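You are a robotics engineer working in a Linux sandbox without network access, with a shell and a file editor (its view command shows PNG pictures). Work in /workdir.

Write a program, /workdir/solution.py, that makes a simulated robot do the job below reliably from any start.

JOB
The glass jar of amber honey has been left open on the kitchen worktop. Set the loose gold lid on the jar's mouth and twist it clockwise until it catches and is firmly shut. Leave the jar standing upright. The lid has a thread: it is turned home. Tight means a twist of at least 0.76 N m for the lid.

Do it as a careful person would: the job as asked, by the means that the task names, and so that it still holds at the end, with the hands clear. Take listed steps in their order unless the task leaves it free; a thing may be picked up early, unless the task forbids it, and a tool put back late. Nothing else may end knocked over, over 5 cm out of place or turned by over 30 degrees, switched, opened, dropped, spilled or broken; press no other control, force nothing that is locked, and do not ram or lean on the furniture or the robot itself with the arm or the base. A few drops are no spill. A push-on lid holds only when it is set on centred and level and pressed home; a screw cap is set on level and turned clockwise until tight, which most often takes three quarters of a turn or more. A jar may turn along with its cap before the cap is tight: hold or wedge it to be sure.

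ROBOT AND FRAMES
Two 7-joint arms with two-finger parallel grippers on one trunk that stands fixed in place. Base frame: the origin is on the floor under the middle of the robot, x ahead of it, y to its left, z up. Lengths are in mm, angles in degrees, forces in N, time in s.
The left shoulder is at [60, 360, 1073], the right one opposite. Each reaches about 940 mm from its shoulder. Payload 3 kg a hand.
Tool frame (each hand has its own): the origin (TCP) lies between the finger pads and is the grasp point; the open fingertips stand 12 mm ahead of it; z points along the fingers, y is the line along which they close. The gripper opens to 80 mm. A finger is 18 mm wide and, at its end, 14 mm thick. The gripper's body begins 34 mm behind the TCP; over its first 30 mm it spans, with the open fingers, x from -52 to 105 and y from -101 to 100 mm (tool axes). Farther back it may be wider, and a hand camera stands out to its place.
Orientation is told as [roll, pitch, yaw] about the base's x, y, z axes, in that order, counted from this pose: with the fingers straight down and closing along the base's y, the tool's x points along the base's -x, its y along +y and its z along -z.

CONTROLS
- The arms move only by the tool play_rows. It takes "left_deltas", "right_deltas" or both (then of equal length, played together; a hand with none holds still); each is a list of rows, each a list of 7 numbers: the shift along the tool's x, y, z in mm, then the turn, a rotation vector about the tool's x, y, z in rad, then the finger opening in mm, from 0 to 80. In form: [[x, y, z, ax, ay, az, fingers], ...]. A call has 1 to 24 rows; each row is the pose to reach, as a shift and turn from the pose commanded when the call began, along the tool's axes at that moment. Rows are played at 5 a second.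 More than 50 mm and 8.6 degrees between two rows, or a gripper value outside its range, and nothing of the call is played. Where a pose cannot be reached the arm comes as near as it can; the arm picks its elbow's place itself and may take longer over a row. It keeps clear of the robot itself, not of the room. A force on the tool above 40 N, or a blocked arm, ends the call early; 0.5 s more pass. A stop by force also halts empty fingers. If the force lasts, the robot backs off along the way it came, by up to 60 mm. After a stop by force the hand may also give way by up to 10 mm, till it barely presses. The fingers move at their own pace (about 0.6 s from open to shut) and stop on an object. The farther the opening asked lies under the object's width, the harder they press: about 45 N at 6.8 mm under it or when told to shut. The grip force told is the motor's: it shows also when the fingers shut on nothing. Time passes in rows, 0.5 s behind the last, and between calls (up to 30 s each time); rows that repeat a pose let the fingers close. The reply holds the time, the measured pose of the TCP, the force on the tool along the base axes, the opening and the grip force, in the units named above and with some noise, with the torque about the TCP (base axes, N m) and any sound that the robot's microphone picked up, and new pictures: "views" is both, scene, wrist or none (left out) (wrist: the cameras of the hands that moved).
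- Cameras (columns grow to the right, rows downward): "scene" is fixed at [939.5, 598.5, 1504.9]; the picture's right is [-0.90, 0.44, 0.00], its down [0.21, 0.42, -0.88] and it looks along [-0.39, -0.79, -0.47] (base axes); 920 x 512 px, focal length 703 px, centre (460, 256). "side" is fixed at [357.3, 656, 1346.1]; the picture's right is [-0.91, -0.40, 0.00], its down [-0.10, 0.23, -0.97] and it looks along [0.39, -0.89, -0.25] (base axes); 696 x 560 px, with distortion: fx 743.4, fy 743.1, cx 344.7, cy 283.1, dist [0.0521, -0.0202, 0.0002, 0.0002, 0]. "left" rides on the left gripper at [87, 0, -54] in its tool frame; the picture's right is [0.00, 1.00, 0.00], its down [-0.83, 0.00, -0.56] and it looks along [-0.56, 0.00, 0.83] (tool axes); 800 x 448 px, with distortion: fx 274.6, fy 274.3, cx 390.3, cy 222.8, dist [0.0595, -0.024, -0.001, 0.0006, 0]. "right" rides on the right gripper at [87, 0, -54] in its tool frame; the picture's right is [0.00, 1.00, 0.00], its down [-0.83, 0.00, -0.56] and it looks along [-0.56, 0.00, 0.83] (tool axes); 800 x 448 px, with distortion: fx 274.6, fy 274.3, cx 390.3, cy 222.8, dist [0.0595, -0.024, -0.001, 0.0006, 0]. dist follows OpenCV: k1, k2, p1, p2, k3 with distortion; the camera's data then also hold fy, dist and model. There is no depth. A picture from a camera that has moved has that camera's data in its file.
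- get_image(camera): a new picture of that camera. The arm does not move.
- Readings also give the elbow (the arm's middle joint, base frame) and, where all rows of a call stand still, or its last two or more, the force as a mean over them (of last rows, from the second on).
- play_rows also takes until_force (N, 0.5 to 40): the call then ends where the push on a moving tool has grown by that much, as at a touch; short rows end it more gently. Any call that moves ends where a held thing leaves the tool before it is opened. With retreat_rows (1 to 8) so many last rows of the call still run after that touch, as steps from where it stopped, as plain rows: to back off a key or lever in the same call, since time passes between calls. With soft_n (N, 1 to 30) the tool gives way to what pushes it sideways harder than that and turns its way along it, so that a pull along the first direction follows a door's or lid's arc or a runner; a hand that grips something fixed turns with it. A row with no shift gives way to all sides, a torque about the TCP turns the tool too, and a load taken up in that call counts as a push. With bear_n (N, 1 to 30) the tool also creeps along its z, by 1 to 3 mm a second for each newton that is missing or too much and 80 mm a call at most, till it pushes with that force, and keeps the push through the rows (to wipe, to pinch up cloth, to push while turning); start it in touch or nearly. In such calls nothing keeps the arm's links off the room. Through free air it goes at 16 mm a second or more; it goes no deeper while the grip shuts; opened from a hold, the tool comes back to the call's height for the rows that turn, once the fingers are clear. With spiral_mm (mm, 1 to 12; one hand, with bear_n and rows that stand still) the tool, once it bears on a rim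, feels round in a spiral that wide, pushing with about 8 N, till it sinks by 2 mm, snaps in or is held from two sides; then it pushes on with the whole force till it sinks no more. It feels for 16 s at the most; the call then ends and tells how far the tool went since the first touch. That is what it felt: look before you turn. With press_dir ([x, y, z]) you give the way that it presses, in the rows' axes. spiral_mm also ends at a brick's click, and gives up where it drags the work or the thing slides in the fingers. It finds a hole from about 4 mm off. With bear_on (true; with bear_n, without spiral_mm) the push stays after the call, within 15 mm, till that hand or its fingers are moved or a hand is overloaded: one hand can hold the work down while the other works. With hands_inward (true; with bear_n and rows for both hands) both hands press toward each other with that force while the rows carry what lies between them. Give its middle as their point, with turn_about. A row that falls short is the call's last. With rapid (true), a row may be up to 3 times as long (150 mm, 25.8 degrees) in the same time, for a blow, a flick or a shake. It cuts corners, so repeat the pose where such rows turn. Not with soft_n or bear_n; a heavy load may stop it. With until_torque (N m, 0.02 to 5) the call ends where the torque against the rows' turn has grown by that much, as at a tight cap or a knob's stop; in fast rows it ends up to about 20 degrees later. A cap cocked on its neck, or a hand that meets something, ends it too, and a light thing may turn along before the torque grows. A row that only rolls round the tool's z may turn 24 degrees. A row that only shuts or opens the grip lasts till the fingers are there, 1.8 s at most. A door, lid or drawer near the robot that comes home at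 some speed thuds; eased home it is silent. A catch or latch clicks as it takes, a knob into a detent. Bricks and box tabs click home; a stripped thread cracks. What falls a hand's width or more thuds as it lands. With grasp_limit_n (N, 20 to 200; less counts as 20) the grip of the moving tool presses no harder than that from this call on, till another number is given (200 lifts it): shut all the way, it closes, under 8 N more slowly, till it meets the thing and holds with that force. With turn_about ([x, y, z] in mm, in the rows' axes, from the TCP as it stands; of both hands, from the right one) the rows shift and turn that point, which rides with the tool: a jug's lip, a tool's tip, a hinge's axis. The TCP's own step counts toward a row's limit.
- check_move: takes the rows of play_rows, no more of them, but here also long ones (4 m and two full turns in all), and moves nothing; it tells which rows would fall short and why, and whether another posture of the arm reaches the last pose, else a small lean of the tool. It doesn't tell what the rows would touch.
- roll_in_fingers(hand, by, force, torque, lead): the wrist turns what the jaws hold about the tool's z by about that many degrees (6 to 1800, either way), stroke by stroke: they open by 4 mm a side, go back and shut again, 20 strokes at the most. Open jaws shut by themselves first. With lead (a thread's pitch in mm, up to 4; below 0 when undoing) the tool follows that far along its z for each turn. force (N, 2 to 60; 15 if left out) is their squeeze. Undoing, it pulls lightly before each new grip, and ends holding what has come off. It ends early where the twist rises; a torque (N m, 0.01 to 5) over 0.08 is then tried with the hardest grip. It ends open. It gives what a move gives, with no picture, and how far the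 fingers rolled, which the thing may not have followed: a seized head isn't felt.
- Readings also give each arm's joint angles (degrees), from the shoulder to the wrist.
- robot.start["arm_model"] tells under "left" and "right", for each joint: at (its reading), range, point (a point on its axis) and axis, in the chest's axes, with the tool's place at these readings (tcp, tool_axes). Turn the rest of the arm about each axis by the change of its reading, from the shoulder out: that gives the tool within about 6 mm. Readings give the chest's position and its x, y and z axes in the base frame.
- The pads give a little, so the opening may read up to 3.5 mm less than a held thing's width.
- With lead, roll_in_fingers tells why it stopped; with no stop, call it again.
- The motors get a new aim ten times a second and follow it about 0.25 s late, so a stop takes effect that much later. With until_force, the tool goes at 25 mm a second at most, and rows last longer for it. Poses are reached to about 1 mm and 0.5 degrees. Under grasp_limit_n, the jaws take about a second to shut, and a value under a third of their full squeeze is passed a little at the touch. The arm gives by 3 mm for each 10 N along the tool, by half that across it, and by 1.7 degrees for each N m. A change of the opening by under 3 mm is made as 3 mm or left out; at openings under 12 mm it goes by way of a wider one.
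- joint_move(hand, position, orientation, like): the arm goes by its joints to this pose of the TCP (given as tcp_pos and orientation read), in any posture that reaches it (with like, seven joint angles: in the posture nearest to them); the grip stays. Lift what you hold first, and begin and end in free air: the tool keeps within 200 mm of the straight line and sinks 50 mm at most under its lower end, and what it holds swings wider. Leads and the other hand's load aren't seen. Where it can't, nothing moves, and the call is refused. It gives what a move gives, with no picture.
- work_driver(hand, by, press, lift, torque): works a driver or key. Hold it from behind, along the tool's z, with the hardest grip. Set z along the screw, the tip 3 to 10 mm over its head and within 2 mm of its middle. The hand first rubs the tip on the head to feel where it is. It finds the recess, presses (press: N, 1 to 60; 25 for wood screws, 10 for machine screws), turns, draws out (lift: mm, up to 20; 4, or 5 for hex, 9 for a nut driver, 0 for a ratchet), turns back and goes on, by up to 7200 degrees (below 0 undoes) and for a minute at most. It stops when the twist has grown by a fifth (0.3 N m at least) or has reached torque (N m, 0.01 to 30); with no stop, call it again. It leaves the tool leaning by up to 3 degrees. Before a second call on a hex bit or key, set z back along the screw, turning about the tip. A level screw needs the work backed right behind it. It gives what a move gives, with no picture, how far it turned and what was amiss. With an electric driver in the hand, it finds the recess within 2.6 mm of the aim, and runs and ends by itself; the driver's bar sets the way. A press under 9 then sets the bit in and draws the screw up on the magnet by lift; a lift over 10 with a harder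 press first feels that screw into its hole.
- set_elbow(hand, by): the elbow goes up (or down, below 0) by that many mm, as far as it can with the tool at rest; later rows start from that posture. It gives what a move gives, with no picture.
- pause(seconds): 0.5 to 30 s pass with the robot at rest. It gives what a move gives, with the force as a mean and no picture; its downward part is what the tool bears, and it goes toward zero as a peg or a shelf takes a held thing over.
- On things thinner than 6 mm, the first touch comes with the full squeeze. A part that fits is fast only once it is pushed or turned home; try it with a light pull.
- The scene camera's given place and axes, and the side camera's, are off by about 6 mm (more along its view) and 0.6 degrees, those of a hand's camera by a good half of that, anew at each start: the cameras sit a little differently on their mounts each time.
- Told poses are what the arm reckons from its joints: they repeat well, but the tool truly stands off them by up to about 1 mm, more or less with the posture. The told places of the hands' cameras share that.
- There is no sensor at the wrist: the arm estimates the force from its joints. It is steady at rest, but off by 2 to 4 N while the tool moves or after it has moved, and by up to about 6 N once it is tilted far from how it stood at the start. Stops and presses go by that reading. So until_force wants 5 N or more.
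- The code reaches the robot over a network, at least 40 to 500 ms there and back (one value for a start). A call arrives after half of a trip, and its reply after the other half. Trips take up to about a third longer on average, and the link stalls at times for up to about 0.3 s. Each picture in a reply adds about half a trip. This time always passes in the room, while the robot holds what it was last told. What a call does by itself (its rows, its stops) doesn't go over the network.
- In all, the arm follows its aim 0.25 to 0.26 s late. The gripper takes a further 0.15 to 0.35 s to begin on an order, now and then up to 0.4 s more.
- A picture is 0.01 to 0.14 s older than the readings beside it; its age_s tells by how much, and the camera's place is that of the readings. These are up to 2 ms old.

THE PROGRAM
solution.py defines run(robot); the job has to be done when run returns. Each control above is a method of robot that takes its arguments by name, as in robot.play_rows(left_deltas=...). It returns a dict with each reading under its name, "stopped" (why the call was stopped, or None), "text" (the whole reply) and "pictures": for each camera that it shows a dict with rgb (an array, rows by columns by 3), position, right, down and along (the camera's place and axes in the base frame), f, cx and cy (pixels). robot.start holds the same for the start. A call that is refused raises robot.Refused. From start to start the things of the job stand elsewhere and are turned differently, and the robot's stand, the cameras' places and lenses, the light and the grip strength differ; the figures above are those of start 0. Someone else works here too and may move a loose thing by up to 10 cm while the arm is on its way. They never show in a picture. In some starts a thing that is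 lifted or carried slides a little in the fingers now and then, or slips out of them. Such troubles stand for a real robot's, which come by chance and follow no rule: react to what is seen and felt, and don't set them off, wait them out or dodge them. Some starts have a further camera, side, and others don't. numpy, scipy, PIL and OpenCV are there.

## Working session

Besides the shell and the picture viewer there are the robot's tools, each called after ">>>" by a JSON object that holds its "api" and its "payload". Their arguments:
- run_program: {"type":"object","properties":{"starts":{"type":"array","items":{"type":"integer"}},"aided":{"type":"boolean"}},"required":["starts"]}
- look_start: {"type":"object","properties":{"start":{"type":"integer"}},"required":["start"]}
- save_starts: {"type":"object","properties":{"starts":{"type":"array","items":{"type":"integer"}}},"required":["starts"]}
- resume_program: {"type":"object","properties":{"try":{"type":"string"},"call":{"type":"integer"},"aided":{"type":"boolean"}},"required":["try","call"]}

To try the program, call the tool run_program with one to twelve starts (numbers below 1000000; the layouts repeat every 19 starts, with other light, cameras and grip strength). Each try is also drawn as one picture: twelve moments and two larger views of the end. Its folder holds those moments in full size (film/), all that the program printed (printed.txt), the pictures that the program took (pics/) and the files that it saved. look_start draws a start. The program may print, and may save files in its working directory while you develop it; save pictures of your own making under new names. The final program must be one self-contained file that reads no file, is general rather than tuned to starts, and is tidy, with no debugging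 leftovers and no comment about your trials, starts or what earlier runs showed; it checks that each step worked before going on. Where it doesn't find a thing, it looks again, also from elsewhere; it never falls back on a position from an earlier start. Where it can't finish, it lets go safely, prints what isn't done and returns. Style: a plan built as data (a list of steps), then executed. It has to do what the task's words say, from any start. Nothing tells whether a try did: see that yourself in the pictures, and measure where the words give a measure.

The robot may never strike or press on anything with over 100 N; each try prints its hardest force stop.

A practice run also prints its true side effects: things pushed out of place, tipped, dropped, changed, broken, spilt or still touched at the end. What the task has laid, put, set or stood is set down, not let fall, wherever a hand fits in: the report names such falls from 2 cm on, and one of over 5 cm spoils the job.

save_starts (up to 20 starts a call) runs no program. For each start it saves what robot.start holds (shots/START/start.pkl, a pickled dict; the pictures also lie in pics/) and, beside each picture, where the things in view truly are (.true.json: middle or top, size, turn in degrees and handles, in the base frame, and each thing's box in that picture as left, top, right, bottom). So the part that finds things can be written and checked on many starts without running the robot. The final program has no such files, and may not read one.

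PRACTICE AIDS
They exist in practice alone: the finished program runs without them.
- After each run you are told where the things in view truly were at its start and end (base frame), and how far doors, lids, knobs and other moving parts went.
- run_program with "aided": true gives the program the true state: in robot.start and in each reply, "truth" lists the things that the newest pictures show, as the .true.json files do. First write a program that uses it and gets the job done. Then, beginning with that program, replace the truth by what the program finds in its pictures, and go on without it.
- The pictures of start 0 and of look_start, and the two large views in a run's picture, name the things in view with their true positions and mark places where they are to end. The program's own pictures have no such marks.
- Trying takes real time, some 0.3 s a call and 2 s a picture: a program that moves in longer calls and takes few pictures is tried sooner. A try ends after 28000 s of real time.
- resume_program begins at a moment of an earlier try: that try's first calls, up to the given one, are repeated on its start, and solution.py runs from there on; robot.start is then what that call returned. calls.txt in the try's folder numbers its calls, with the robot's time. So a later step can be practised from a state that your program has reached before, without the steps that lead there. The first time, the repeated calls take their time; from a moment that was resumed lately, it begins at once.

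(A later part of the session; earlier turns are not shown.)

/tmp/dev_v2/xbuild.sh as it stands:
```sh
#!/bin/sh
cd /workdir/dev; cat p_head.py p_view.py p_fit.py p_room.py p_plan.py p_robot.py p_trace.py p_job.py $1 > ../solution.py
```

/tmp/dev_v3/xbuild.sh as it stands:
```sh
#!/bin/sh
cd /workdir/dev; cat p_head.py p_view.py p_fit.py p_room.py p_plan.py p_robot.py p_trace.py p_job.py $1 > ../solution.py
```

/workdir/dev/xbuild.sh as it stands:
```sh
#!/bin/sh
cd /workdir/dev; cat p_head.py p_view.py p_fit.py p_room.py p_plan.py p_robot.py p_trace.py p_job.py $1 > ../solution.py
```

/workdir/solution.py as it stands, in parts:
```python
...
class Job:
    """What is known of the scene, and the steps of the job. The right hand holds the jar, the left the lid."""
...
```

```bash
cd /workdir/dev; cat p_job.py; cat x_fault2.py x_lid2.py sumry.py
```

```text
class Job:
    """What is known of the scene, and the steps of the job. The right hand holds the jar, the left the lid."""

    def __init__(self, robot):
        self.hands = Hands(robot)
        self.mounts = {hand: np.zeros(6) for hand in SIDE}
        self.views = []
        self.looked_from = {}           # for each hand at work, in the order in which they came
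        self.way_down = {}              # for a hand that has the lid aloft: how to take it back to the worktop
        self.top = self.layout = None
        self.jar = self.lid = None      # their feet
        self.lid_lifted = self.lid_turned = False
        self.surveys, self.best_twist = 0, 0.0

    # Looking

    def view(self, hand):
        return View(hand, self.hands.picture(hand), self.mounts[hand])

    def look_from(self, *way):
        """Move both hands alike, each on its own side, and take their pictures."""
        self.hands.travel(**{hand: [pose_at([x, side * y, z], side * yaw, tilt) for x, y, z, yaw, tilt in way]
                             for hand, side in SIDE.items()})
        return [self.view(hand) for hand in SIDE]

    def see(self, hand, shape, foot, moves, span):
        """Measure, in a new picture, a thing that should be within `span` of a place."""
        view = self.view(hand)
        view.set_white(self.top.white[hand])
        seen = fit([view], shape, foot, moves, span)
        note(self, 'see', view, shape, seen)  #dbg
        check(seen.share > shape.enough and np.linalg.norm(seen.foot - foot) < span,
              f"the {shape.name} is not where it should be")
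        return seen

    def lid_is_on(self):
        return self.lid[2] > self.top.z + RIM_HEIGHT / 2

    def lid_sits(self, depth, lean=4):
        """Measure the lid on the jar: has it sunk this far over the mouth, leaning by less than `lean`?"""
        self.lid, axis, _ = self.see("right", LID, self.jar + SEAT, FREE, 15)
        return self.lid[2] < self.jar[2] + RIM_HEIGHT - depth and axis[2] > np.cos(np.radians(lean))

    def measure_mouth(self):
        if self.lid_is_on():
            self.lid = self.see("right", LID, self.jar + SEAT, FREE, 15).foot
            self.jar = np.r_[self.lid[:2], self.top.z]
        else:
            self.jar = self.see("right", RIM, self.jar, UPRIGHT, 9).foot

    # Handling

    def options(self, planner):
        """What a planner finds, first with a wide margin from other things and then with a narrow one."""
        for margin in MARGINS:
            self.top.margin = margin
            yield from itertools.islice(planner(self.top, self.jar, self.lid), 30)

    def close_in(self, hand, shape, foot, grip):
        """Bring a hand before a thing and look at it from there. Returns how far off the thing stands.

        A hand that comes down beside the thing looks from above first.
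        """
        gate, above, look, _ = self.top.way_in(hand, grip)
        self.looked_from[hand] = look
        for way in ([gate, above], [look]) if from_side(grip) else ([gate, above, look],):
            self.hands.travel(**{hand: way})
            off = self.see(hand, shape, foot, LEVEL, 48).foot - foot
            check(np.linalg.norm(off) < 15, f"the {shape.name} has been moved")
        return off

    def move_in(self, hand, pose):
        check(not self.hands.feel(hand, pose, 10), "the fingers met something on their way in")

    def grip(self, hand, width):
        check(abs(self.hands.set_fingers(hand, SHUT) - width) < 3.5, "the fingers did not shut on it")

    def grip_lid(self, hand):
        self.lid_lifted = True
        self.grip(hand, LID_GRIP)

    def carry_lid(self, waypoints, step):
        before = self.hands.pose("left")
        self.hands.travel(step, left=waypoints)
        self.lid = self.lid + (self.hands.pose("left") - before)[:3]

    def centre_lid(self):
        """Bring the held lid level just over the mouth, as the holding hand's camera sees both."""
        goal = self.jar + (RIM_HEIGHT + 3) * UP
        for gain in (1.0, 0.8, 0.6, 0.5, 0.5):
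            self.lid, axis, _ = self.see("right", LID, self.lid, FREE, 12)
            pose, miss = self.hands.pose("left"), goal - self.lid
            lean = np.degrees(np.arcsin(np.cross(UP, axis) @ attitude(pose)[:, 1]))
            right_by = np.clip(pose[4] + lean, TWIST_TILT - 7, TWIST_TILT + 15) - pose[4]
            if np.linalg.norm(miss[:2]) < 0.5 and abs(miss[2]) < 1.5 and abs(right_by) < 2:
                return
            self.carry_lid([pose + [*gain * miss, 0, right_by * (abs(right_by) > 2), 0]], 4)

    def lower(self, hand):
        """Lower what a hand holds until it stands."""
        pose = self.hands.pose(hand)
        self.hands.feel(hand, shifted(pose, (self.top.z + 12 - pose[2]) * UP), 7)

    def bring(self, carry, shape, foot, width):
        """Carry a thing low over the worktop and set it down. Returns where it then stands."""
        hand, grip, route = carry
        off = self.close_in(hand, shape, foot, grip)
        self.move_in(hand, shifted(grip, off))
        self.grip(hand, width)
        self.hands.travel(12, **{hand: [shifted(grip, shift) for shift in (off + route[0], *route[1:])]})
        self.hands.feel(hand, shifted(grip, route[-1] - CARRY), 7)
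        self.release(hand)
        return foot + route[-1] - CARRY

    def release(self, hand):
        """Open a hand and take it out the way it went in, up and back to its parked pose."""
        self.hands.set_fingers(hand, OPEN)
        pose = self.hands.pose(hand)
        ahead = (pose - self.looked_from[hand])[:3] @ attitude(pose)[:, 2] if from_side(pose) else STAND_OFF
        back = np.clip(ahead, 0, STAND_OFF) * (pose[2] < self.top.z + 190)
        way = self.top.way_in(hand, backed(pose, back - STAND_OFF))[2::-1]
        self.hands.travel(**{hand: way + [self.top.parked(hand)]})
        self.hands.tuck_elbow(hand)
        del self.looked_from[hand]
        self.way_down.pop(hand, None)

    def lid_is_hollow(self, hand, pick):
        """Feel with shut fingers whether the middle of the lid lies deeper than its edge."""
        self.hands.set_fingers(hand, SHUT)
        self.hands.feel(hand, backed(pick, -4), 6)
        height = self.hands.pose(hand)[2] - pick[2] + LID_FLOOR
        log('probe', height)  #dbg
        self.hands.travel(**{hand: [backed(pick, 30)]})
        self.hands.set_fingers(hand, OPEN)
        return height < LID_HEIGHT / 2

    def turn_lid_over(self, giver, pick, offer, taker, take, put):
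        self.move_in(giver, pick)
        self.grip_lid(giver)
        above = self.top.way_in(giver, pick)[1]
        self.way_down[giver] = [above, shifted(pick, CARRY)]
        self.hands.travel(25, **{giver: [above, offer]})
        self.looked_from[taker] = backed(take, STAND_OFF)
        self.hands.travel(**{taker: [self.looked_from[taker]]})
        self.move_in(taker, take)
        self.grip_lid(taker)
        self.hands.set_fingers(giver, OPEN)
        self.way_down[taker] = [self.top.way_in(taker, put)[1], shifted(put, CARRY)]
        self.hands.travel(25, **{taker: [backed(take, 40)]})
        self.release(giver)
        self.hands.travel(25, **{taker: self.way_down[taker]})
        self.lower(taker)
        self.release(taker)
        self.lid = np.r_[put[:2], self.top.z]

    def stroke(self):
        """Turn the opened left hand back over the lid. Returns the pose in which its next stroke ends."""
        start, end = (twist_grip(self.jar, self.layout.hold[3] + angle) for angle in STROKE)
        self.hands.travel(left=[start])
        return end

    # Steps

    def clear_hands(self):
        """Set down what is held, and park the hands."""
        for hand in list(self.looked_from)[::-1]:
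            if self.hands.holds(hand) and hand in self.way_down:
                with contextlib.suppress(Setback):
                    self.hands.travel(20, **{hand: self.way_down[hand]})
            if self.hands.holds(hand) and not from_side(self.hands.pose(hand)):
                self.lower(hand)
            self.release(hand)

    def survey(self):
        """Pictures from the front, from the sides and from above; each new survey looks from other places."""
        aside = 35 * (self.surveys % 3)
        self.surveys += 1
        first = [self.view(hand) for hand in SIDE]
        pair = self.look_from((500, 170, 1250, 0, 10))
        z, _ = calibrate(pair, rough_height(*pair))
        edge = first_broad(MAP_X, bare_worktop(pair, z)[0], 150)
        sides = (min(edge + 130, 730), 200 + aside, z + 305, -85, 0)
        above = (min(edge + 250, 810) - aside, 150, z + 300, -195, -35)
        self.views = (first + pair + self.look_from(sides) + self.look_from(above)
                      + self.look_from(sides, (edge, 250, z + 270, -25, 20)))
        for hand in SIDE:
            self.hands.tuck_elbow(hand)
        z, self.mounts = calibrate(self.views, z)
        self.top = Worktop(self.views, z)
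        log('survey', z, self.top.edge, self.mounts)  #dbg

    def find_things(self):
        for view in self.views:
            view.set_white(self.top.white[view.hand])
        self.jar = search(self.views, JAR, "amber", self.top.z, self.top.area)
        self.lid = search(self.views, LID, "gold", self.top.z, self.top.area, [self.jar + SEAT])
        self.top.leave_out([self.jar, self.lid])

    def check_lid(self):
        """A lid that was lifted before may have fallen: take it off the jar's rim, or turn it off its back."""
        if not self.lid_lifted or self.lid_turned and self.lid_is_on():
            return
        if self.lid_is_on():
            grip = perch_grip(self.lid, self.layout.hold[3])
            self.move_in("left", shifted(grip, self.close_in("left", LID, self.lid, grip)))
            self.grip_lid("left")
            self.way_down["left"] = way_across(self.layout.pick, self.jar, self.layout.hold)[::-1]
            raise Setback("it lay loose on the jar's rim and has to be set on anew")
        for giver, pick, offer, taker, take, put in self.options(turnovers):
            log('turnover', giver, pick, put)  #dbg
            if (self.hands.reaches(giver, [*self.top.way_in(giver, pick), offer])
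                    and self.hands.reaches(taker, [take, put])):
                pick = shifted(pick, self.close_in(giver, LID, self.lid, pick))
                if self.lid_is_hollow(giver, pick):
                    self.turn_lid_over(giver, pick, offer, taker, take, put)
                self.clear_hands()
                return

    def choose_layout(self):
        if self.layout and self.lid_is_on():
            self.layout = Layout(None, None, side_grip(self.jar, self.layout.hold[3]), self.layout.pick)
            return
        for layout in self.options(layouts):
            log('layout', layout)  #dbg
            moves = [Carry("right", layout.hold, []), Carry("left", layout.pick, []), *filter(None, layout[:2])]
            if all(self.hands.reaches(hand, self.top.way_in(hand, grip) + [shifted(grip, s) for s in route])
                   for hand, grip, route in moves):
                self.layout = layout
                return
        raise Setback("there is no room to work on the jar")

    def bring_lid(self):
        if self.layout.lid_carry:
            self.lid_lifted = True
            self.lid = self.bring(self.layout.lid_carry, LID, self.lid, LID_GRIP)

    def bring_jar(self):
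        if self.layout.jar_carry:
            self.jar = self.bring(self.layout.jar_carry, JAR, self.jar, NECK_GRIP)

    def hold_jar(self):
        yaw = self.layout.hold[3]
        shape, foot = (LID, self.lid) if self.lid_is_on() else (JAR, self.jar)
        self.jar = self.jar + self.close_in("right", shape, foot, self.layout.hold)
        self.move_in("right", backed(side_grip(self.jar, yaw), 15))
        self.measure_mouth()
        self.move_in("right", side_grip(self.jar, yaw))
        self.grip("right", BODY_GRIP)
        self.measure_mouth()

    def pick_lid(self):
        pick = perch_grip(self.lid, self.layout.hold[3]) if self.lid_is_on() else self.layout.pick
        off = self.close_in("left", LID, self.lid, pick)
        self.lid = self.lid + off
        self.move_in("left", shifted(pick, off))
        if not self.lid_is_on():
            self.grip_lid("left")
            self.carry_lid(way_across(self.hands.pose("left"), self.jar, self.layout.hold), 25)

    def set_lid(self):
        """Lower the lid over the mouth. Where it stays on the rim, lift it and try again, feeling round."""
        if self.hands.opening["left"] != SHUT:
            return
        self.way_down["left"] = way_across(self.layout.pick, self.jar, self.layout.hold)[::-1]
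        for feel_round in (False, False, True, True):
            if self.lid[2] < self.jar[2] + RIM_HEIGHT + 2:
                self.carry_lid([shifted(self.hands.pose("left"), (self.jar[2] + RIM_HEIGHT + 5 - self.lid[2]) * UP)], 4)
            self.centre_lid()
            self.hands.feel("left", shifted(self.hands.pose("left"), -(SEAT_DEPTH + 8) * UP), 6)
            if feel_round and not self.lid_sits(3, lean=15):
                self.hands.press("left", [self.hands.pose("left")] * 2, 8, spiral_mm=5)
            if self.lid_sits(3, lean=15):
                del self.way_down["left"]
                return
        raise Setback("the lid stays on the rim")

    def check_seat(self):
        check(self.hands.holds("right"), "the jar is not held")
        if self.hands.holds("left"):
            self.lower("left")
        self.hands.set_fingers("left", AJAR)
        check(self.lid_sits(SEAT_DEPTH - 2), "the lid does not sit level over the mouth")

    def turn_home(self):
        self.lid_turned = True
        for _ in range(10):
            end = self.stroke()
            self.grip("left", LID_GRIP)
            caught = self.hands.press("left", through(self.hands.pose("left"), [end], angle=4.0), 6, until_torque=0.4)
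            self.hands.set_fingers("left", AJAR)
            if caught:
                return
        raise Setback("the lid turns without catching")

    def tighten(self):
        """Turn in small steps, reading the twist at rest against that of the open hand before and after."""
        for _ in range(3):
            end = self.stroke()
            slack, peak = self.hands.twist(rest=1.5), 0.0
            self.grip("left", LID_GRIP)
            for pose in through(self.hands.pose("left"), [end], angle=2.5):
                check(not self.hands.play({"left": [pose] * 4}), "the turn was stopped")
                twist = self.hands.twist() - slack
                peak = max(peak, twist)
                log('twist', round(twist, 2))  #dbg
                slipping = peak > TWIST_SURE and twist < peak - 0.15
                if twist > TWIST_AIM or slipping:
                    break
            self.hands.set_fingers("left", AJAR)
            self.best_twist = max(self.best_twist, peak + (slack - self.hands.twist(rest=1.5)) / 2)
            log('released', round(peak, 2), round(self.best_twist, 2))  #dbg
            if self.best_twist > TWIST_SURE:
                break
        check(self.best_twist > TIGHT + 0.1, f"the lid took a twist of only {self.best_twist:.2f} N m")
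        check(self.lid_sits(SEAT_DEPTH + 1.5), "the lid has jammed before it is home")

    def check_jar(self):
        views = [self.view(hand) for hand in SIDE]
        for view in views:
            view.set_white(self.top.white[view.hand])
        seen = fit(views, LID, self.lid, UPRIGHT, 15)
        note(self, 'done', views[0], LID, seen)  #dbg
        check(seen.share > LID.enough and abs(seen.foot[2] - self.lid[2]) < 12, "it is not seen where it was left")


# After a setback the work goes on with the step `fallback`.
Step = namedtuple("Step", "name action fallback")
START, SEE_SEAT, LET_GO = "take the hands clear", "see that the lid sits level", "let go of the jar"
PLAN = [
    Step(START, Job.clear_hands, START),
    Step("survey the worktop", Job.survey, START),
    Step("find the jar and the lid", Job.find_things, START),
    Step("see that the lid lies right side up on the worktop", Job.check_lid, START),
    Step("choose where to work", Job.choose_layout, START),
    Step("bring the lid within reach of the left hand", Job.bring_lid, START),
    Step("bring the jar within reach of both hands", Job.bring_jar, START),
    Step("hold the jar", Job.hold_jar, START),
    Step("bring the lid over the jar", Job.pick_lid, START),
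    Step("set the lid on the mouth", Job.set_lid, START),
    Step(SEE_SEAT, Job.check_seat, START),
    Step("turn the lid until it catches", Job.turn_home, SEE_SEAT),
    Step("tighten the lid", Job.tighten, SEE_SEAT),
    Step(LET_GO, Job.clear_hands, LET_GO),
    Step("see that the shut jar stands", Job.check_jar, START),
]
TRIES = 6


def run(robot):
    robot = Spy(robot)  #dbg
    job, names = Job(robot), [step.name for step in PLAN]
    troubles = (Setback, robot.Refused, ValueError, cv2.error)     # the last two: pictures that give no measure
    setbacks, at = Counter(), 0
    while at < len(PLAN):
        step = PLAN[at]
        log('== ' + step.name)  #dbg
        try:
            step.action(job)
            at += 1
        except troubles as trouble:
            print(f"Could not {step.name}: {trouble}.")
            log(f"Could not {step.name}: {trouble}")  #dbg
            setbacks[step.name] += 1
            if setbacks[step.name] == TRIES:
                with contextlib.suppress(*troubles):
                    job.clear_hands()
                print("Not done: " + "; ".join(names[at:]) + ".")
                return
            at = names.index(step.fallback)
    print(f"The jar stands upright, and its lid is shut with a twist of {job.best_twist:.2f} N m.")

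_run = run
def swap(name, f):
    i = [s.name for s in PLAN].index(name); old = PLAN[i].action
    PLAN[i] = PLAN[i]._replace(action=lambda job: f(job, old)); return i
def run(robot):
    global TRIES
    key = [round(t['centre'][0]) for t in robot.start['truth'] if t['name'] == 'honey jar'][0]
    n = Counter()
    def once(k): n[k] += 1; return n[k] == 1
    if key == 726:
        def f(job, old):
            if once('c'): raise Setback('injected')
            old(job)
        swap('see that the shut jar stands', f)
    if key in (600, 806, 843, 748):
        def f(job, old):
            if once('e'):
                if key == 843: job.carry_lid([shifted(job.hands.pose('left'), [5, 3, 0])], 4)
                if key == 748: job.carry_lid([shifted(job.hands.pose('left'), [-4, -7, 0])], 4)
                raise ValueError('injected')
            old(job)
        swap('set the lid on the mouth', f)
    if key == 705:     # the mouth is taken to be 9 mm off, so that the lid cannot sink
        def f(job, old):
            old(job)
            if once('b'): job.jar = job.jar + [6.5, 6.5, 0]
        swap('hold the jar', f)
    if key == 791:     # restart with the lid seated
        def f(job, old):
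            if once('g'): raise Setback('injected')
            old(job)
        i = swap('turn the lid until it catches', f); PLAN[i] = PLAN[i]._replace(fallback=START)
    if key == 803:
        def f(job, old):
            if once('d'):
                pick = job.layout.pick; off = job.close_in("left", LID, job.lid, pick); job.move_in("left", shifted(pick, off)); job.grip("left", LID_GRIP)
                job.hands.travel(left=[shifted(pick, 108 * UP)]); raise Setback('injected with the lid in the air')
            old(job)
        swap('bring the lid over the jar', f)
    _run(robot)

def run(robot):
    r = Spy(robot); h = Hands(r)
    def lid():
        r.get_image(camera='left'); return TRUTH['lid']
    t = TRUTH.get('lid') or lid()
    home = np.r_[t['centre'][:2], 910]
    g = top_grips(home, 3, [-15], [22])[0]
    h.travel(left=[shifted(g, [-60, 0, 260]), backed(g, 80)])
    for k in range(4):
        t = lid()
        if t['tilt'] > 5 or np.linalg.norm(np.array(t['centre'])[:2] - home[:2]) > 50: break
        g = top_grips(np.r_[t['centre'][:2], 910], 3, [-15], [22])[0]
        h.travel(step=20, left=[backed(g, 50), backed(g, 10)]); h.feel('left', g, 10); h.set_fingers('left', SHUT)
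        try:
            h.travel(step=25, left=[shifted(g, [0, 0, 108]), shifted(g, [-60, -70, 108]), shifted(g, [0, 0, 108]), shifted(g, 12 * UP)]); h.feel('left', shifted(g, -2 * UP), 6)
            print(k, 'kept', end='; ')
        except Setback as e:
            p = h.pose('left'); t = lid(); print(k, 'LOST', str(e)[22:40], np.round(p[:3] - g[:3]), 'lid moved', np.round(np.array(t['centre']) - g[:3])[:2], 'tilt', t['tilt'], end='; ')
        h.set_fingers('left', OPEN); h.travel(left=[backed(g, 80)])
import sys,glob,re,os,numpy as np
for d in sorted(glob.glob(f'/workdir/runs/{sys.argv[1]}*')):
    T=open(d+'/trace.txt').read().split('\n'); ly=[];jy=[];sure={}
    for l in T:
        m=re.search(r"SEE (\w+) (\S+) .*sure ([\d.]+) .*yaw (-?[\d.]+|None)",l)
        if m: sure.setdefault(m[1]+m[2],[]).append(float(m[3]))
    tw=' '.join(l.split()[1] if l.startswith('twist') else '|'+l.split()[2]+'|' for l in T if l.startswith(('twist','released')))
    g=[float(m[1]) for l in T for m in [re.search(r'w 5[6-9]\.\d (\d\d\.\d)',l)] if m]
    F=max([np.linalg.norm([float(x) for x in m[1].split()]) for l in T for m in [re.search(r' F \[([^\]]*)\]',l)] if m])
    print(os.path.basename(d),'grip',round(np.median(g)) if g else None,'Fmax',round(F),{k:min(v) for k,v in sure.items()},'\n     ',tw[-150:])
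    for l in T:
        if l.startswith('Could') or ('TEXT' in l): print('      ',l[:200])
```

```bash
cd /workdir; ls runs | tail -40; ls runs/027_start7; cat runs/027_start7/printed.txt; for d in runs/*start315 runs/*start338; do echo $d; cat $d/printed.txt; cat $d/calls.txt | tail -30; done
```

```text
021_start7
021_start9
022_start10
023_start10
024_start200
024_start201
024_start202
024_start203
024_start204
024_start205
024_start206
024_start207
024_start208
024_start209
024_start210
024_start211
025_start1
025_start3
025_start5
026_start1
026_start12
026_start13
026_start4
026_start5
027_start12
027_start13
027_start7
027_start8
028_start300
028_start301
028_start305
028_start306
028_start315
028_start319
028_start320
028_start324
028_start325
028_start334
028_start338
028_start339
calls.txt
film
film.png
notes.pkl
pics
printed.txt
solution.py
trace.txt
Could not bring the jar within reach of both hands: the move was stopped: stopped in row 14 (right hand): the held thing left the tool; the commanded pose is now the measured one.
Could not bring the lid over the jar: the move was stopped: stopped in row 5 (left hand): the held thing left the tool; the commanded pose is now the measured one.
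The jar stands upright, and its lid is shut with a twist of 1.17 N m.
runs/028_start315
0 LOST stopped in row 11  [-36. -42. 109.] lid moved [-56. -13.] tilt 180; 1 2.9 s play_rows
2 3.0 s get_image
3 5.0 s play_rows
4 6.4 s play_rows
5 8.1 s play_rows
6 11.2 s play_rows
7 11.4 s get_image
8 12.8 s play_rows
9 14.1 s play_rows
10 14.3 s get_image
runs/028_start338
0 LOST stopped in row 11  [-44. -51. 108.] lid moved [-119.  -30.] tilt 180; 1 2.8 s play_rows
2 2.9 s get_image
3 4.8 s play_rows
4 6.0 s play_rows
5 7.2 s play_rows
6 10.0 s play_rows
7 10.1 s get_image
8 11.4 s play_rows
9 12.7 s play_rows
10 12.7 s get_image
```

```bash
cd /workdir/dev; cat t31.py t9.py lib.py devutil.py show.sh
```

```text
exec(open('lib.py').read())
np.set_printoptions(precision=0)
rng=np.random.default_rng(0); n=ok=0
for st in range(19):
    V,W=load_top(st); T=true_things(st); z=W.z
    jar=np.r_[T['jar'][:2],z]; lid=np.r_[T['lid'][:2],z]; W.leave_out([jar,lid]); W.margin=10
    L=next(layouts(W,jar,lid)); spot=jar+(L.jar_carry.route[-1] if L.jar_carry else 0); spot[2]=z
    out=[]
    for k in range(6):
        while 1:
            p=lid+(spot-lid)*rng.uniform(0,.7)+np.r_[rng.normal(0,35,2),0]
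            if np.linalg.norm(p-spot)>66 and p[0]>W.edge+5 and W.clearance(p[None]+10*UP)+W.margin>30: break
        t=time.time()
        for W.margin in MARGINS:
            o=next(turnovers(W,spot,p),None)
            if o: break
        n+=1; ok+=bool(o)
        out.append(f"{p[:2]} {o.giver[0]}{o.pick[3:5]}->{o.put[[0,1,3]]}" if o else f"{p[:2]} NONE d={np.linalg.norm(p-spot):.0f}")
    print(st,spot[:2],' | '.join(out),round(time.time()-t,1))
print(ok,n)
for f in ('p_head.py','p_view.py','p_fit.py','p_room.py','p_plan.py','devutil.py'): exec(open(f).read())
np.set_printoptions(precision=0)
out=[]
for st in range(19):
    V,W=load_top(st); T=true_things(st); z=W.z
    jar=np.r_[T['jar'][:2],z]; lid=np.r_[T['lid'][:2],z]; W.leave_out([jar,lid]); W.margin=10
    t=time.time(); L=next(layouts(W,jar,lid),None)
    if L is None: print(st,'NONE'); continue
    spot=jar+(L.jar_carry.route[-1] if L.jar_carry else 0); spot[2]=z
    others = np.r_[standing(JAR_BALLS, spot), balls_and_reach("right", L.hold)[0]]
    r1=W.room_along("left", W.way_in("left", L.pick) + way_across(L.pick, spot, L.hold)[:2], others)
    r2=W.room_along("right", W.way_in("right", L.hold), standing(LID_BALLS, lid))
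    r3=W.room_along(L.jar_carry.hand, W.way_in(L.jar_carry.hand, L.jar_carry.grip), NOTHING) if L.jar_carry else 0
    print(st,W.edge,'jar',jar[:2],'lid',lid[:2],'hold',L.hold,'pick',L.pick[3:],'carry',L.jar_carry and (L.jar_carry.hand,L.jar_carry.grip[3:],L.jar_carry.route[1]),np.array([r1,r2,r3]),round(time.time()-t,1))
    hm=(W.solid*(W.voxels[...,2]-z))[...,:32].max(2)
    a=cv2.applyColorMap(cv2.resize(hm.astype(np.uint8),(345,345),interpolation=cv2.INTER_NEAREST),cv2.COLORMAP_JET)[::-1,::-1].copy()
    px=lambda p:(int((460-p[1])*3/8),int((1260-p[0])*3/8))
    for h,g,c in [('right',L.hold,(0,255,0)),('left',L.pick,(0,255,255))]+([(L.jar_carry.hand,L.jar_carry.grip,(255,0,255))] if L.jar_carry else []):
        for b in balls_and_reach(h,g)[0]: cv2.circle(a,px(b),int(b[3]*3/8),c,1)
    for p in (jar,lid,spot): cv2.circle(a,px(p),12,(255,255,255),2)
    cv2.putText(a,str(st),(5,335),0,0.7,(255,255,255),2); out.append(a)
cv2.imwrite('a.png',tile(out,5))
for _f in ['p_head.py','p_view.py','p_fit.py','p_room.py','p_plan.py','devutil.py']: exec(open('/workdir/dev/'+_f).read())
def note(*a): pass
def notes(run):
    N=pickle.load(open(f'/workdir/runs/{run}/notes.pkl','rb'))
    for n in N:
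        p=dict(n['picture']); p['rgb']=cv2.imdecode(p['rgb'],1)
        v=View(n['hand'],p,n['mount']); v.set_white(n['white']); n['view']=v
        t=n['truth'].get(n['name']); n['true']=np.r_[t['centre'][:2],t['foot_top_z'][0]] if t else None
    return N
import json,glob,pickle,time,os,sys
np.set_printoptions(precision=2, suppress=True, linewidth=200)
def loadpic(path):
    c=json.load(open(path.replace('.png','.json')))
    for k in ('position','right','down','along'): c[k]=np.array(c[k])
    c['rgb']=cv2.imread(path)[:,:,::-1].copy(); return c
def wrist_files(run):
    return [f for f in sorted(glob.glob(f'/workdir/runs/{run}/pics/*.png')) if f.endswith(('left.png','right.png'))]
def hand_of(f): return 'left' if f.endswith('left.png') else 'right'
def true_things(start):
    T={}
    for f in glob.glob(f'/workdir/shots/{start%19}/pics/*.true.json'):
        for t in json.load(open(f))['things']:
            if t['name']=='honey jar': T['jar']=np.array(t['centre'])
            if t['name']=='lid' and 50<t['size'][0]<70: T['lid']=np.array(t['centre'])
    return T
def white_of(v,z=910):
    px=v.project(plane(z,5)[20:70,15:75]); s=sample(v.log,px)[px[...,0]>=0]
    s=s[abs(s[:,1]-s[:,2]-0.15)<0.15]
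    return np.median(s-s.mean(1,keepdims=True),0).astype(np.float32)
def draw(v,shape,foot,axes=np.eye(3),size=300,im=None):
    e=np.concatenate([outline(v,p,foot,axes)[0][0] for p in shape.parts]); px=v.project(e); px=px[px[:,0]>=0]
    if not len(px): return np.zeros((size,size,3),np.uint8)
    c=(px.max(0)+px.min(0))/2; s=size/(np.ptp(px,axis=0).max()*1.5+10)
    M=np.array([[s,0,size/2-s*c[0]],[0,s,size/2-s*c[1]]])
    im=cv2.warpAffine(v.picture['rgb'][:,:,::-1],M,(size,size),flags=cv2.INTER_CUBIC)
    for p in px[::2]*s+M[:,2]: cv2.circle(im,tuple(np.round(p).astype(int)),1,(0,255,0),-1)
    return im
def tile(ims,cols):
    ims=list(ims)
    while len(ims)%cols: ims.append(np.zeros_like(ims[0]))
    return np.vstack([np.hstack(ims[k:k+cols]) for k in range(0,len(ims),cols)])
def survey_run(st): return f'008_start{st}' if st<10 else f'009_start{st}'
def load_survey(st):
    run=survey_run(st); V=[View(hand_of(f),loadpic(f),np.zeros(6)) for f in wrist_files(run)]
    c=f'/workdir/dev/cache/{st}.pkl'
    if not os.path.exists(c):
        z,m=calibrate(V,905); seen=bare_worktop(V,z)
        pickle.dump((z,m,[(v.place,v.axes) for v in V],seen),open(c,'wb'))
    z,m,P,seen=pickle.load(open(c,'rb'))
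    for v,(p,a) in zip(V,P): v.place,v.axes=p,a
    return V,z,m,seen
def load_top(st):
    V,z,m,seen=load_survey(st); c=f'/workdir/dev/cache/top{st}.pkl'
    if not os.path.exists(c):
        W=Worktop(V,z); d=dict(W.__dict__); d['voxels']=None; pickle.dump(d,open(c,'wb'))
    W=Worktop.__new__(Worktop); W.__dict__.update(pickle.load(open(c,'rb')))
    W.voxels=np.stack(np.meshgrid(MAP_X[::4], MAP_Y[::4], z + np.arange(4, 500, VOXEL), indexing="ij"), -1)
    W.work_y=-70.
    for v in V: v.set_white(W.white[v.hand])
    return V,W
#!/bin/sh
# usage: show.sh run-prefix [pattern]
for d in /workdir/runs/$1*; do echo "#### $d $(tail -n 4 $d/trace.txt | grep -m1 -oE '^ +[0-9]+\.[0-9]')"; grep -E "${2:-SEE (see|done)|twist|released|Could|TEXT}" $d/trace.txt | cut -c1-190 | awk '/^twist/{printf "%s ", $2; next} {print}'; done
```

```bash
cd /workdir/dev; cat > x_fault3.py <<'EOF'

_run = run
_init = Job.__init__
def init(self, robot):
    _init(self, robot); self.lid_lifted = True
Job.__init__ = init
EOF
./xbuild.sh x_fault3.py; python3 -m py_compile ../solution.py
```

```text
(no output)
```

>>> {"api": "resume_program", "payload": {"try": "028_start315", "call": 10, "aided": true}}

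```text
start 315: the program ran to its end; ended at 101 s after 49 calls; force stops 1, the hardest at 45 N; side effects: honey/cap on the floor; picture: runs/029_start315/film.png
truly, at the start (base frame, mm): honey jar middle [835.0, -115.0, 958.0], turned 15.0 degrees; lid middle [838.0, 180.0, 1111.0], turned -100.0 degrees; shelf stable milk carton middle [838.0, 180.0, 1011.0], turned -100.0 degrees; lid middle [730.0, 125.0, 917.0], turned 90.0 degrees
truly, at the end (base frame, mm): honey jar middle [835.0, -115.0, 958.0], turned 15.0 degrees; lid middle [838.0, 180.0, 1111.0], turned -100.0 degrees; shelf stable milk carton middle [838.0, 180.0, 1011.0], turned -100.0 degrees; kettle switch middle [931.0, -38.0, 948.0], turned to 0.0 degrees (shut 0.0, open 14.0); kettle lid middle [1029.0, 15.0, 1125.0], turned to -0.0 degrees (shut 0.0, open 82.0); kettle middle [1028.0, -13.0, 1024.0], turned -90.0 degrees; kettle base middle [1028.0, 18.0, 921.0], turned -90.0 degrees; tumbler middle [950.0, -245.0, 956.0], turned 90.0 degrees
truly, parts that move: kettle switch turns from 0 (shut) to 14 (open) degrees: 0 at the start, 0 to 0 on the way, 0 at the end; kettle lid turns from 0 (shut) to 82 (open) degrees: -0 at the start, -0 to -0 on the way, -0 at the end
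Could not see that the lid lies right side up on the worktop: the move was stopped: stopped in row 3 (right hand): the held thing left the tool; the commanded pose is now the measured one.
Could not take the hands clear: row 7 steps farther than a row can; nothing moved.
Could not take the hands clear: row 7 steps farther than a row can; nothing moved.
Could not take the hands clear: row 7 steps farther than a row can; nothing moved.
Could not take the hands clear: row 7 steps farther than a row can; nothing moved.
Could not take the hands clear: row 7 steps farther than a row can; nothing moved.
Could not take the hands clear: row 7 steps farther than a row can; nothing moved.
Not done: take the hands clear; survey the worktop; find the jar and the lid; see that the lid lies right side up on the worktop; choose where to work; bring the lid within reach of the left hand; bring the jar within reach of both hands; hold the jar; bring the lid over the jar; set the lid on the mouth; see that the lid sits level; turn the lid until it catches; tighten the lid; let go of the jar; see that the shut jar stands.
```

```bash
cd /workdir/runs/029_start315; cut -c1-230 trace.txt | tail -50
```

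```text
    33.6 right [ 605.  -235.6 1193.4   42.8   14.2    0. ] err [39.  14.4 10.3 17.8 -5.8  0. ] F [ 2.  -1.8 -0.7] Tz -0.29 0.16 w 80.0 0.1 E [  96 -350 1397] J [  6  -8   4 113   9  63 -36] 
    35.1 left  [ 565.7  249.7 1183.1  -25.5   19.7    0. ] err [-0.3 -0.3 -0.  -0.5 -0.3  0. ] F [ 2.8  0.1 -0.1] Tz -0.44 0.07 w 80.0 0.0 E [  36  355 1399] J [  5 -19   5 128   8  52 -19] 
    35.1 right [ 565.4 -249.3 1183.1   25.3   20.1   -0.1] err [-0.6  0.7 -0.   0.3  0.1 -0.1] F [ 2.6 -1.   0.5] Tz -0.44 0.07 w 80.0 0.1 E [  34 -354 1399] J [  5 -19   6 128   9  51 -19] 
survey 911.5867064789028 575.0 {'left': array([-0.7,  0.6, -0.2,  0. , -0.4, -0.1]), 'right': array([-0.8,  2.2,  1.2,  0.1, -0.3,  0. ])}
== find the jar and the lid
  SEE find jar [ 834.1 -114.2  911.6] sure 0.66 err [-0.9  0.8  1.6] tilt 0 yaw 15.0 jaryaw 15.0 axis [0. 0.] rel 
  SEE find lid [674.4 111.  911.6] sure 0.96 err [ 0.4 -1.   1.6] tilt 180 yaw -89.0 jaryaw 15.0 axis [0. 0.] rel 
== see that the lid lies right side up on the worktop
turnover left [674.4 111.  928.9  60.   20.    0. ] [655.   60.  926.6   0.    0.    0. ]
    48.7 left  [ 662.2   87.9 1004.9   60.2   20.1   -0.2] err [ 1.5  0.6  0.8  0.2  0.1 -0.2] F [ 0.8 -1.4 -0.2] Tz -0.31 0.13 w 80.0 0.0 E [ 260  305 1326] J [  4  26  30  97 -36  65 108] 
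  SEE see lid [674.8 113.  911.6] sure 0.93 err [0.8 1.  1.6] tilt 180 yaw -89.0 jaryaw 15.0 axis [0. 0.] rel [-159.3  227.2    0. ]
    50.6 left  [ 662.1   87.7 1004.9   60.1   20.1   -0.2] err [-0.1 -0.2  0.  -0.1  0.   0. ] F [ 0.8 -1.3 -0.2] Tz -0.32 0.13 w 0.0 34.1 E [ 260  305 1326] J [  4  26  30  97 -36  65 108] 
    55.7 left  [676.  113.2 927.1  60.1  20.1  -0.3] err [ 0.5 -1.   1.9  0.1  0.1 -0.3] F [ 1.7 -2.2  2.6] Tz -0.12 0.11 w 0.0 34.0 E [ 285  309 1304] J [  4  32  26 100 -41  57 111] 
probe 1.1588007817352945
    56.8 left  [669.  104.  955.5  59.8  20.    0.2] err [-0.7 -0.1 -1.6 -0.2  0.   0.2] F [0.6 1.1 0.7] Tz -0.32 0.09 w 0.0 35.0 E [ 274  307 1314] J [  4  29  27  99 -38  60 109] 
    58.2 left  [669.  104.1 955.4  59.8  20.    0.2] err [ 0.   0.1 -0.1  0.   0.   0. ] F [0.7 1.1 0.7] Tz -0.32 0.08 w 79.6 0.0 E [ 274  307 1314] J [  4  29  27  99 -38  60 109] 
    60.5 left  [675.1 113.6 928.7  59.9  20.    0.2] err [ 0.3  0.6 -0.2 -0.1  0.   0.2] F [-0.6  0.   1.4] Tz -0.14 0.1 w 79.6 0.1 E [ 284  308 1305] J [  4  31  25 100 -40  57 110] 
    62.5 left  [675.1 113.6 928.8  60.2  20.    0.2] err [ 0.   0.   0.1  0.3 -0.   0. ] F [-0.8 -0.5  1.1] Tz -0.07 0.09 w 57.8 43.9 E [ 284  308 1304] J [  4  31  25 100 -40  57 110] 
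    67.9 left  [ 654.6    0.2 1141.7   89.7  -70.3   45. ] err [-0.4  0.2  0.1 -0.3 -0.3  0. ] F [2.5 2.1 0.4] Tz -0.31 0.03 w 57.3 41.8 E [ 284  386 1309] J [-23  33  49  94  58  68 116] 
    73.4 right [ 655.2  -98.4 1141.4  -90.1  -89.9   44.9] err [ 0.2 -0.  -0.2 -0.1  0.1 -0.1] F [-0.3  0.   0.8] Tz -0.24 0.02 w 80.0 0.0 E [ 228 -357 1353] J [ -5  17  12 110  91  82   9] 
    74.3 right [ 655.1  -98.6 1141.3  -90.   -89.8   44.8] err [ 0.1 -0.2 -0.3 -0.   0.2 -0.2] F [-0.4  0.2  0.7] Tz -0.23 0.03 w 80.0 0.0 E [ 228 -357 1353] J [ -5  17  12 110  91  82   9] 
    79.1 right [ 654.6  -18.3 1142.3  -90.2  -90.3   45. ] err [-0.4  0.1  0.7 -0.2 -0.3 -0. ] F [-0.7  0.5  1.1] Tz -0.23 -0.04 w 80.0 0.1 E [ 239 -336 1345] J [  0  19  16 106  95  74   9] 
    81.1 right [ 656.2  -19.4 1143.7  -90.7  -90.6   45.1] err [ 1.6 -1.1  1.4 -0.5 -0.3  0.1] F [4.  1.5 5.3] Tz -0.33 -0.01 w 58.3 43.7 E [ 239 -336 1345] J [  0  19  16 106  95  74   9] 
    83.0 left  [ 652.3    0.3 1139.    89.6  -70.1   45. ] err [-0.5  0.2 -1.   0.1  0.   0. ] F [2.3 3.1 0.9] Tz -0.41 0.11 w 80.0 0.0 E [ 284  386 1310] J [-23  33  49  94  58  68 116] 
   TEXT ['heard: thud']
    84.3 right [ 655.7  -58.7 1142.   -89.7  -89.7   44.9] err [ 0.7 -0.3  0.4  0.3  0.3 -0.1] F [-1.9  2.1  2.3] Tz -0.41 -0.04 w 48.4 0.0 E [ 233 -347 1350] J [ -2  18  14 108  93  78   9] stopped in row 3 (right hand): the held
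Could not see that the lid lies right side up on the worktop: the move was stopped: stopped in row 3 (right hand): the held thing left the tool; the commanded pose is now the measured one
== take the hands clear
   TEXT ['heard: thud, thud']
    87.9 right [ 667.5    5.9 1118.9  -35.7  -31.8   18.3] err [ 12.5 -54.1 174.3 -35.7 -31.8  18.3] F [ 0.6 -2.2  0.1] Tz -0.19 0.11 w 0.0 33.4 E [ 279 -286 1304] J [16 30  8 73 32 81 47] stopped in row 15 (left hand): the force 
    89.5 right [ 666.5    3.5 1119.8  -34.6  -30.8   17.5] err [-1.  -2.4  0.9  1.1  1.  -0.8] F [ 0.9  0.6 -0.4] Tz -0.43 0.2 w 79.8 0.0 E [ 280 -284 1303] J [16 31  8 72 31 82 47] 
    93.9 right [ 575.7 -250.9 1182.2   25.4   19.9    0. ] err [ 0.7 -0.9  0.6  0.4 -0.1  0. ] F [ 3.6 -0.9  0. ] Tz -0.54 0.17 w 79.8 0.1 E [  46 -362 1399] J [ 10 -17   0 127   6  51 -18] 
    94.8 left  [ 663.9   21.9 1139.7   91.8  -75.    44.1] err [-0.1  0.   0.   0.   0.   0. ] F [ 3.5  2.7 -0.2] Tz -0.56 0.17 w 80.0 0.1 E [ 275  396 1317] J [-26  31  50  98  64  65 111] 
Could not take the hands clear: row 7 steps farther than a row can; nothing moved
== take the hands clear
    95.8 left  [ 663.9   21.9 1139.7   91.8  -75.    44.1] err [0. 0. 0. 0. 0. 0.] F [ 3.4  2.6 -0.3] Tz -0.55 0.17 w 80.0 0.0 E [ 275  396 1317] J [-26  31  50  98  64  65 111] 
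Could not take the hands clear: row 7 steps farther than a row can; nothing moved
== take the hands clear
    96.8 left  [ 663.9   21.9 1139.7   91.8  -75.    44.1] err [0. 0. 0. 0. 0. 0.] F [ 3.3  2.6 -0.2] Tz -0.53 0.17 w 80.0 0.0 E [ 275  396 1317] J [-26  31  50  98  64  65 111] 
Could not take the hands clear: row 7 steps farther than a row can; nothing moved
== take the hands clear
    97.9 left  [ 663.9   21.9 1139.7   91.8  -75.    44.1] err [0. 0. 0. 0. 0. 0.] F [ 3.4  2.7 -0.3] Tz -0.54 0.18 w 80.0 0.0 E [ 275  396 1317] J [-26  31  50  98  64  65 111] 
Could not take the hands clear: row 7 steps farther than a row can; nothing moved
== take the hands clear
    99.0 left  [ 663.9   21.9 1139.7   91.8  -75.    44.1] err [0. 0. 0. 0. 0. 0.] F [ 3.4  2.6 -0.3] Tz -0.55 0.18 w 80.0 0.0 E [ 275  396 1317] J [-26  31  50  98  64  65 111] 
Could not take the hands clear: row 7 steps farther than a row can; nothing moved
== take the hands clear
   100.0 left  [ 663.9   21.9 1139.7   91.8  -75.    44.1] err [0. 0. 0. 0. 0. 0.] F [ 3.4  2.5 -0.3] Tz -0.56 0.17 w 80.0 0.1 E [ 275  396 1317] J [-26  31  50  98  64  65 111] 
Could not take the hands clear: row 7 steps farther than a row can; nothing moved
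   101.1 left  [ 663.9   21.9 1139.7   91.8  -75.    44.1] err [0. 0. 0. 0. 0. 0.] F [ 3.4  2.7 -0.3] Tz -0.55 0.17 w 80.0 0.1 E [ 275  396 1317] J [-26  31  50  98  64  65 111] 
```

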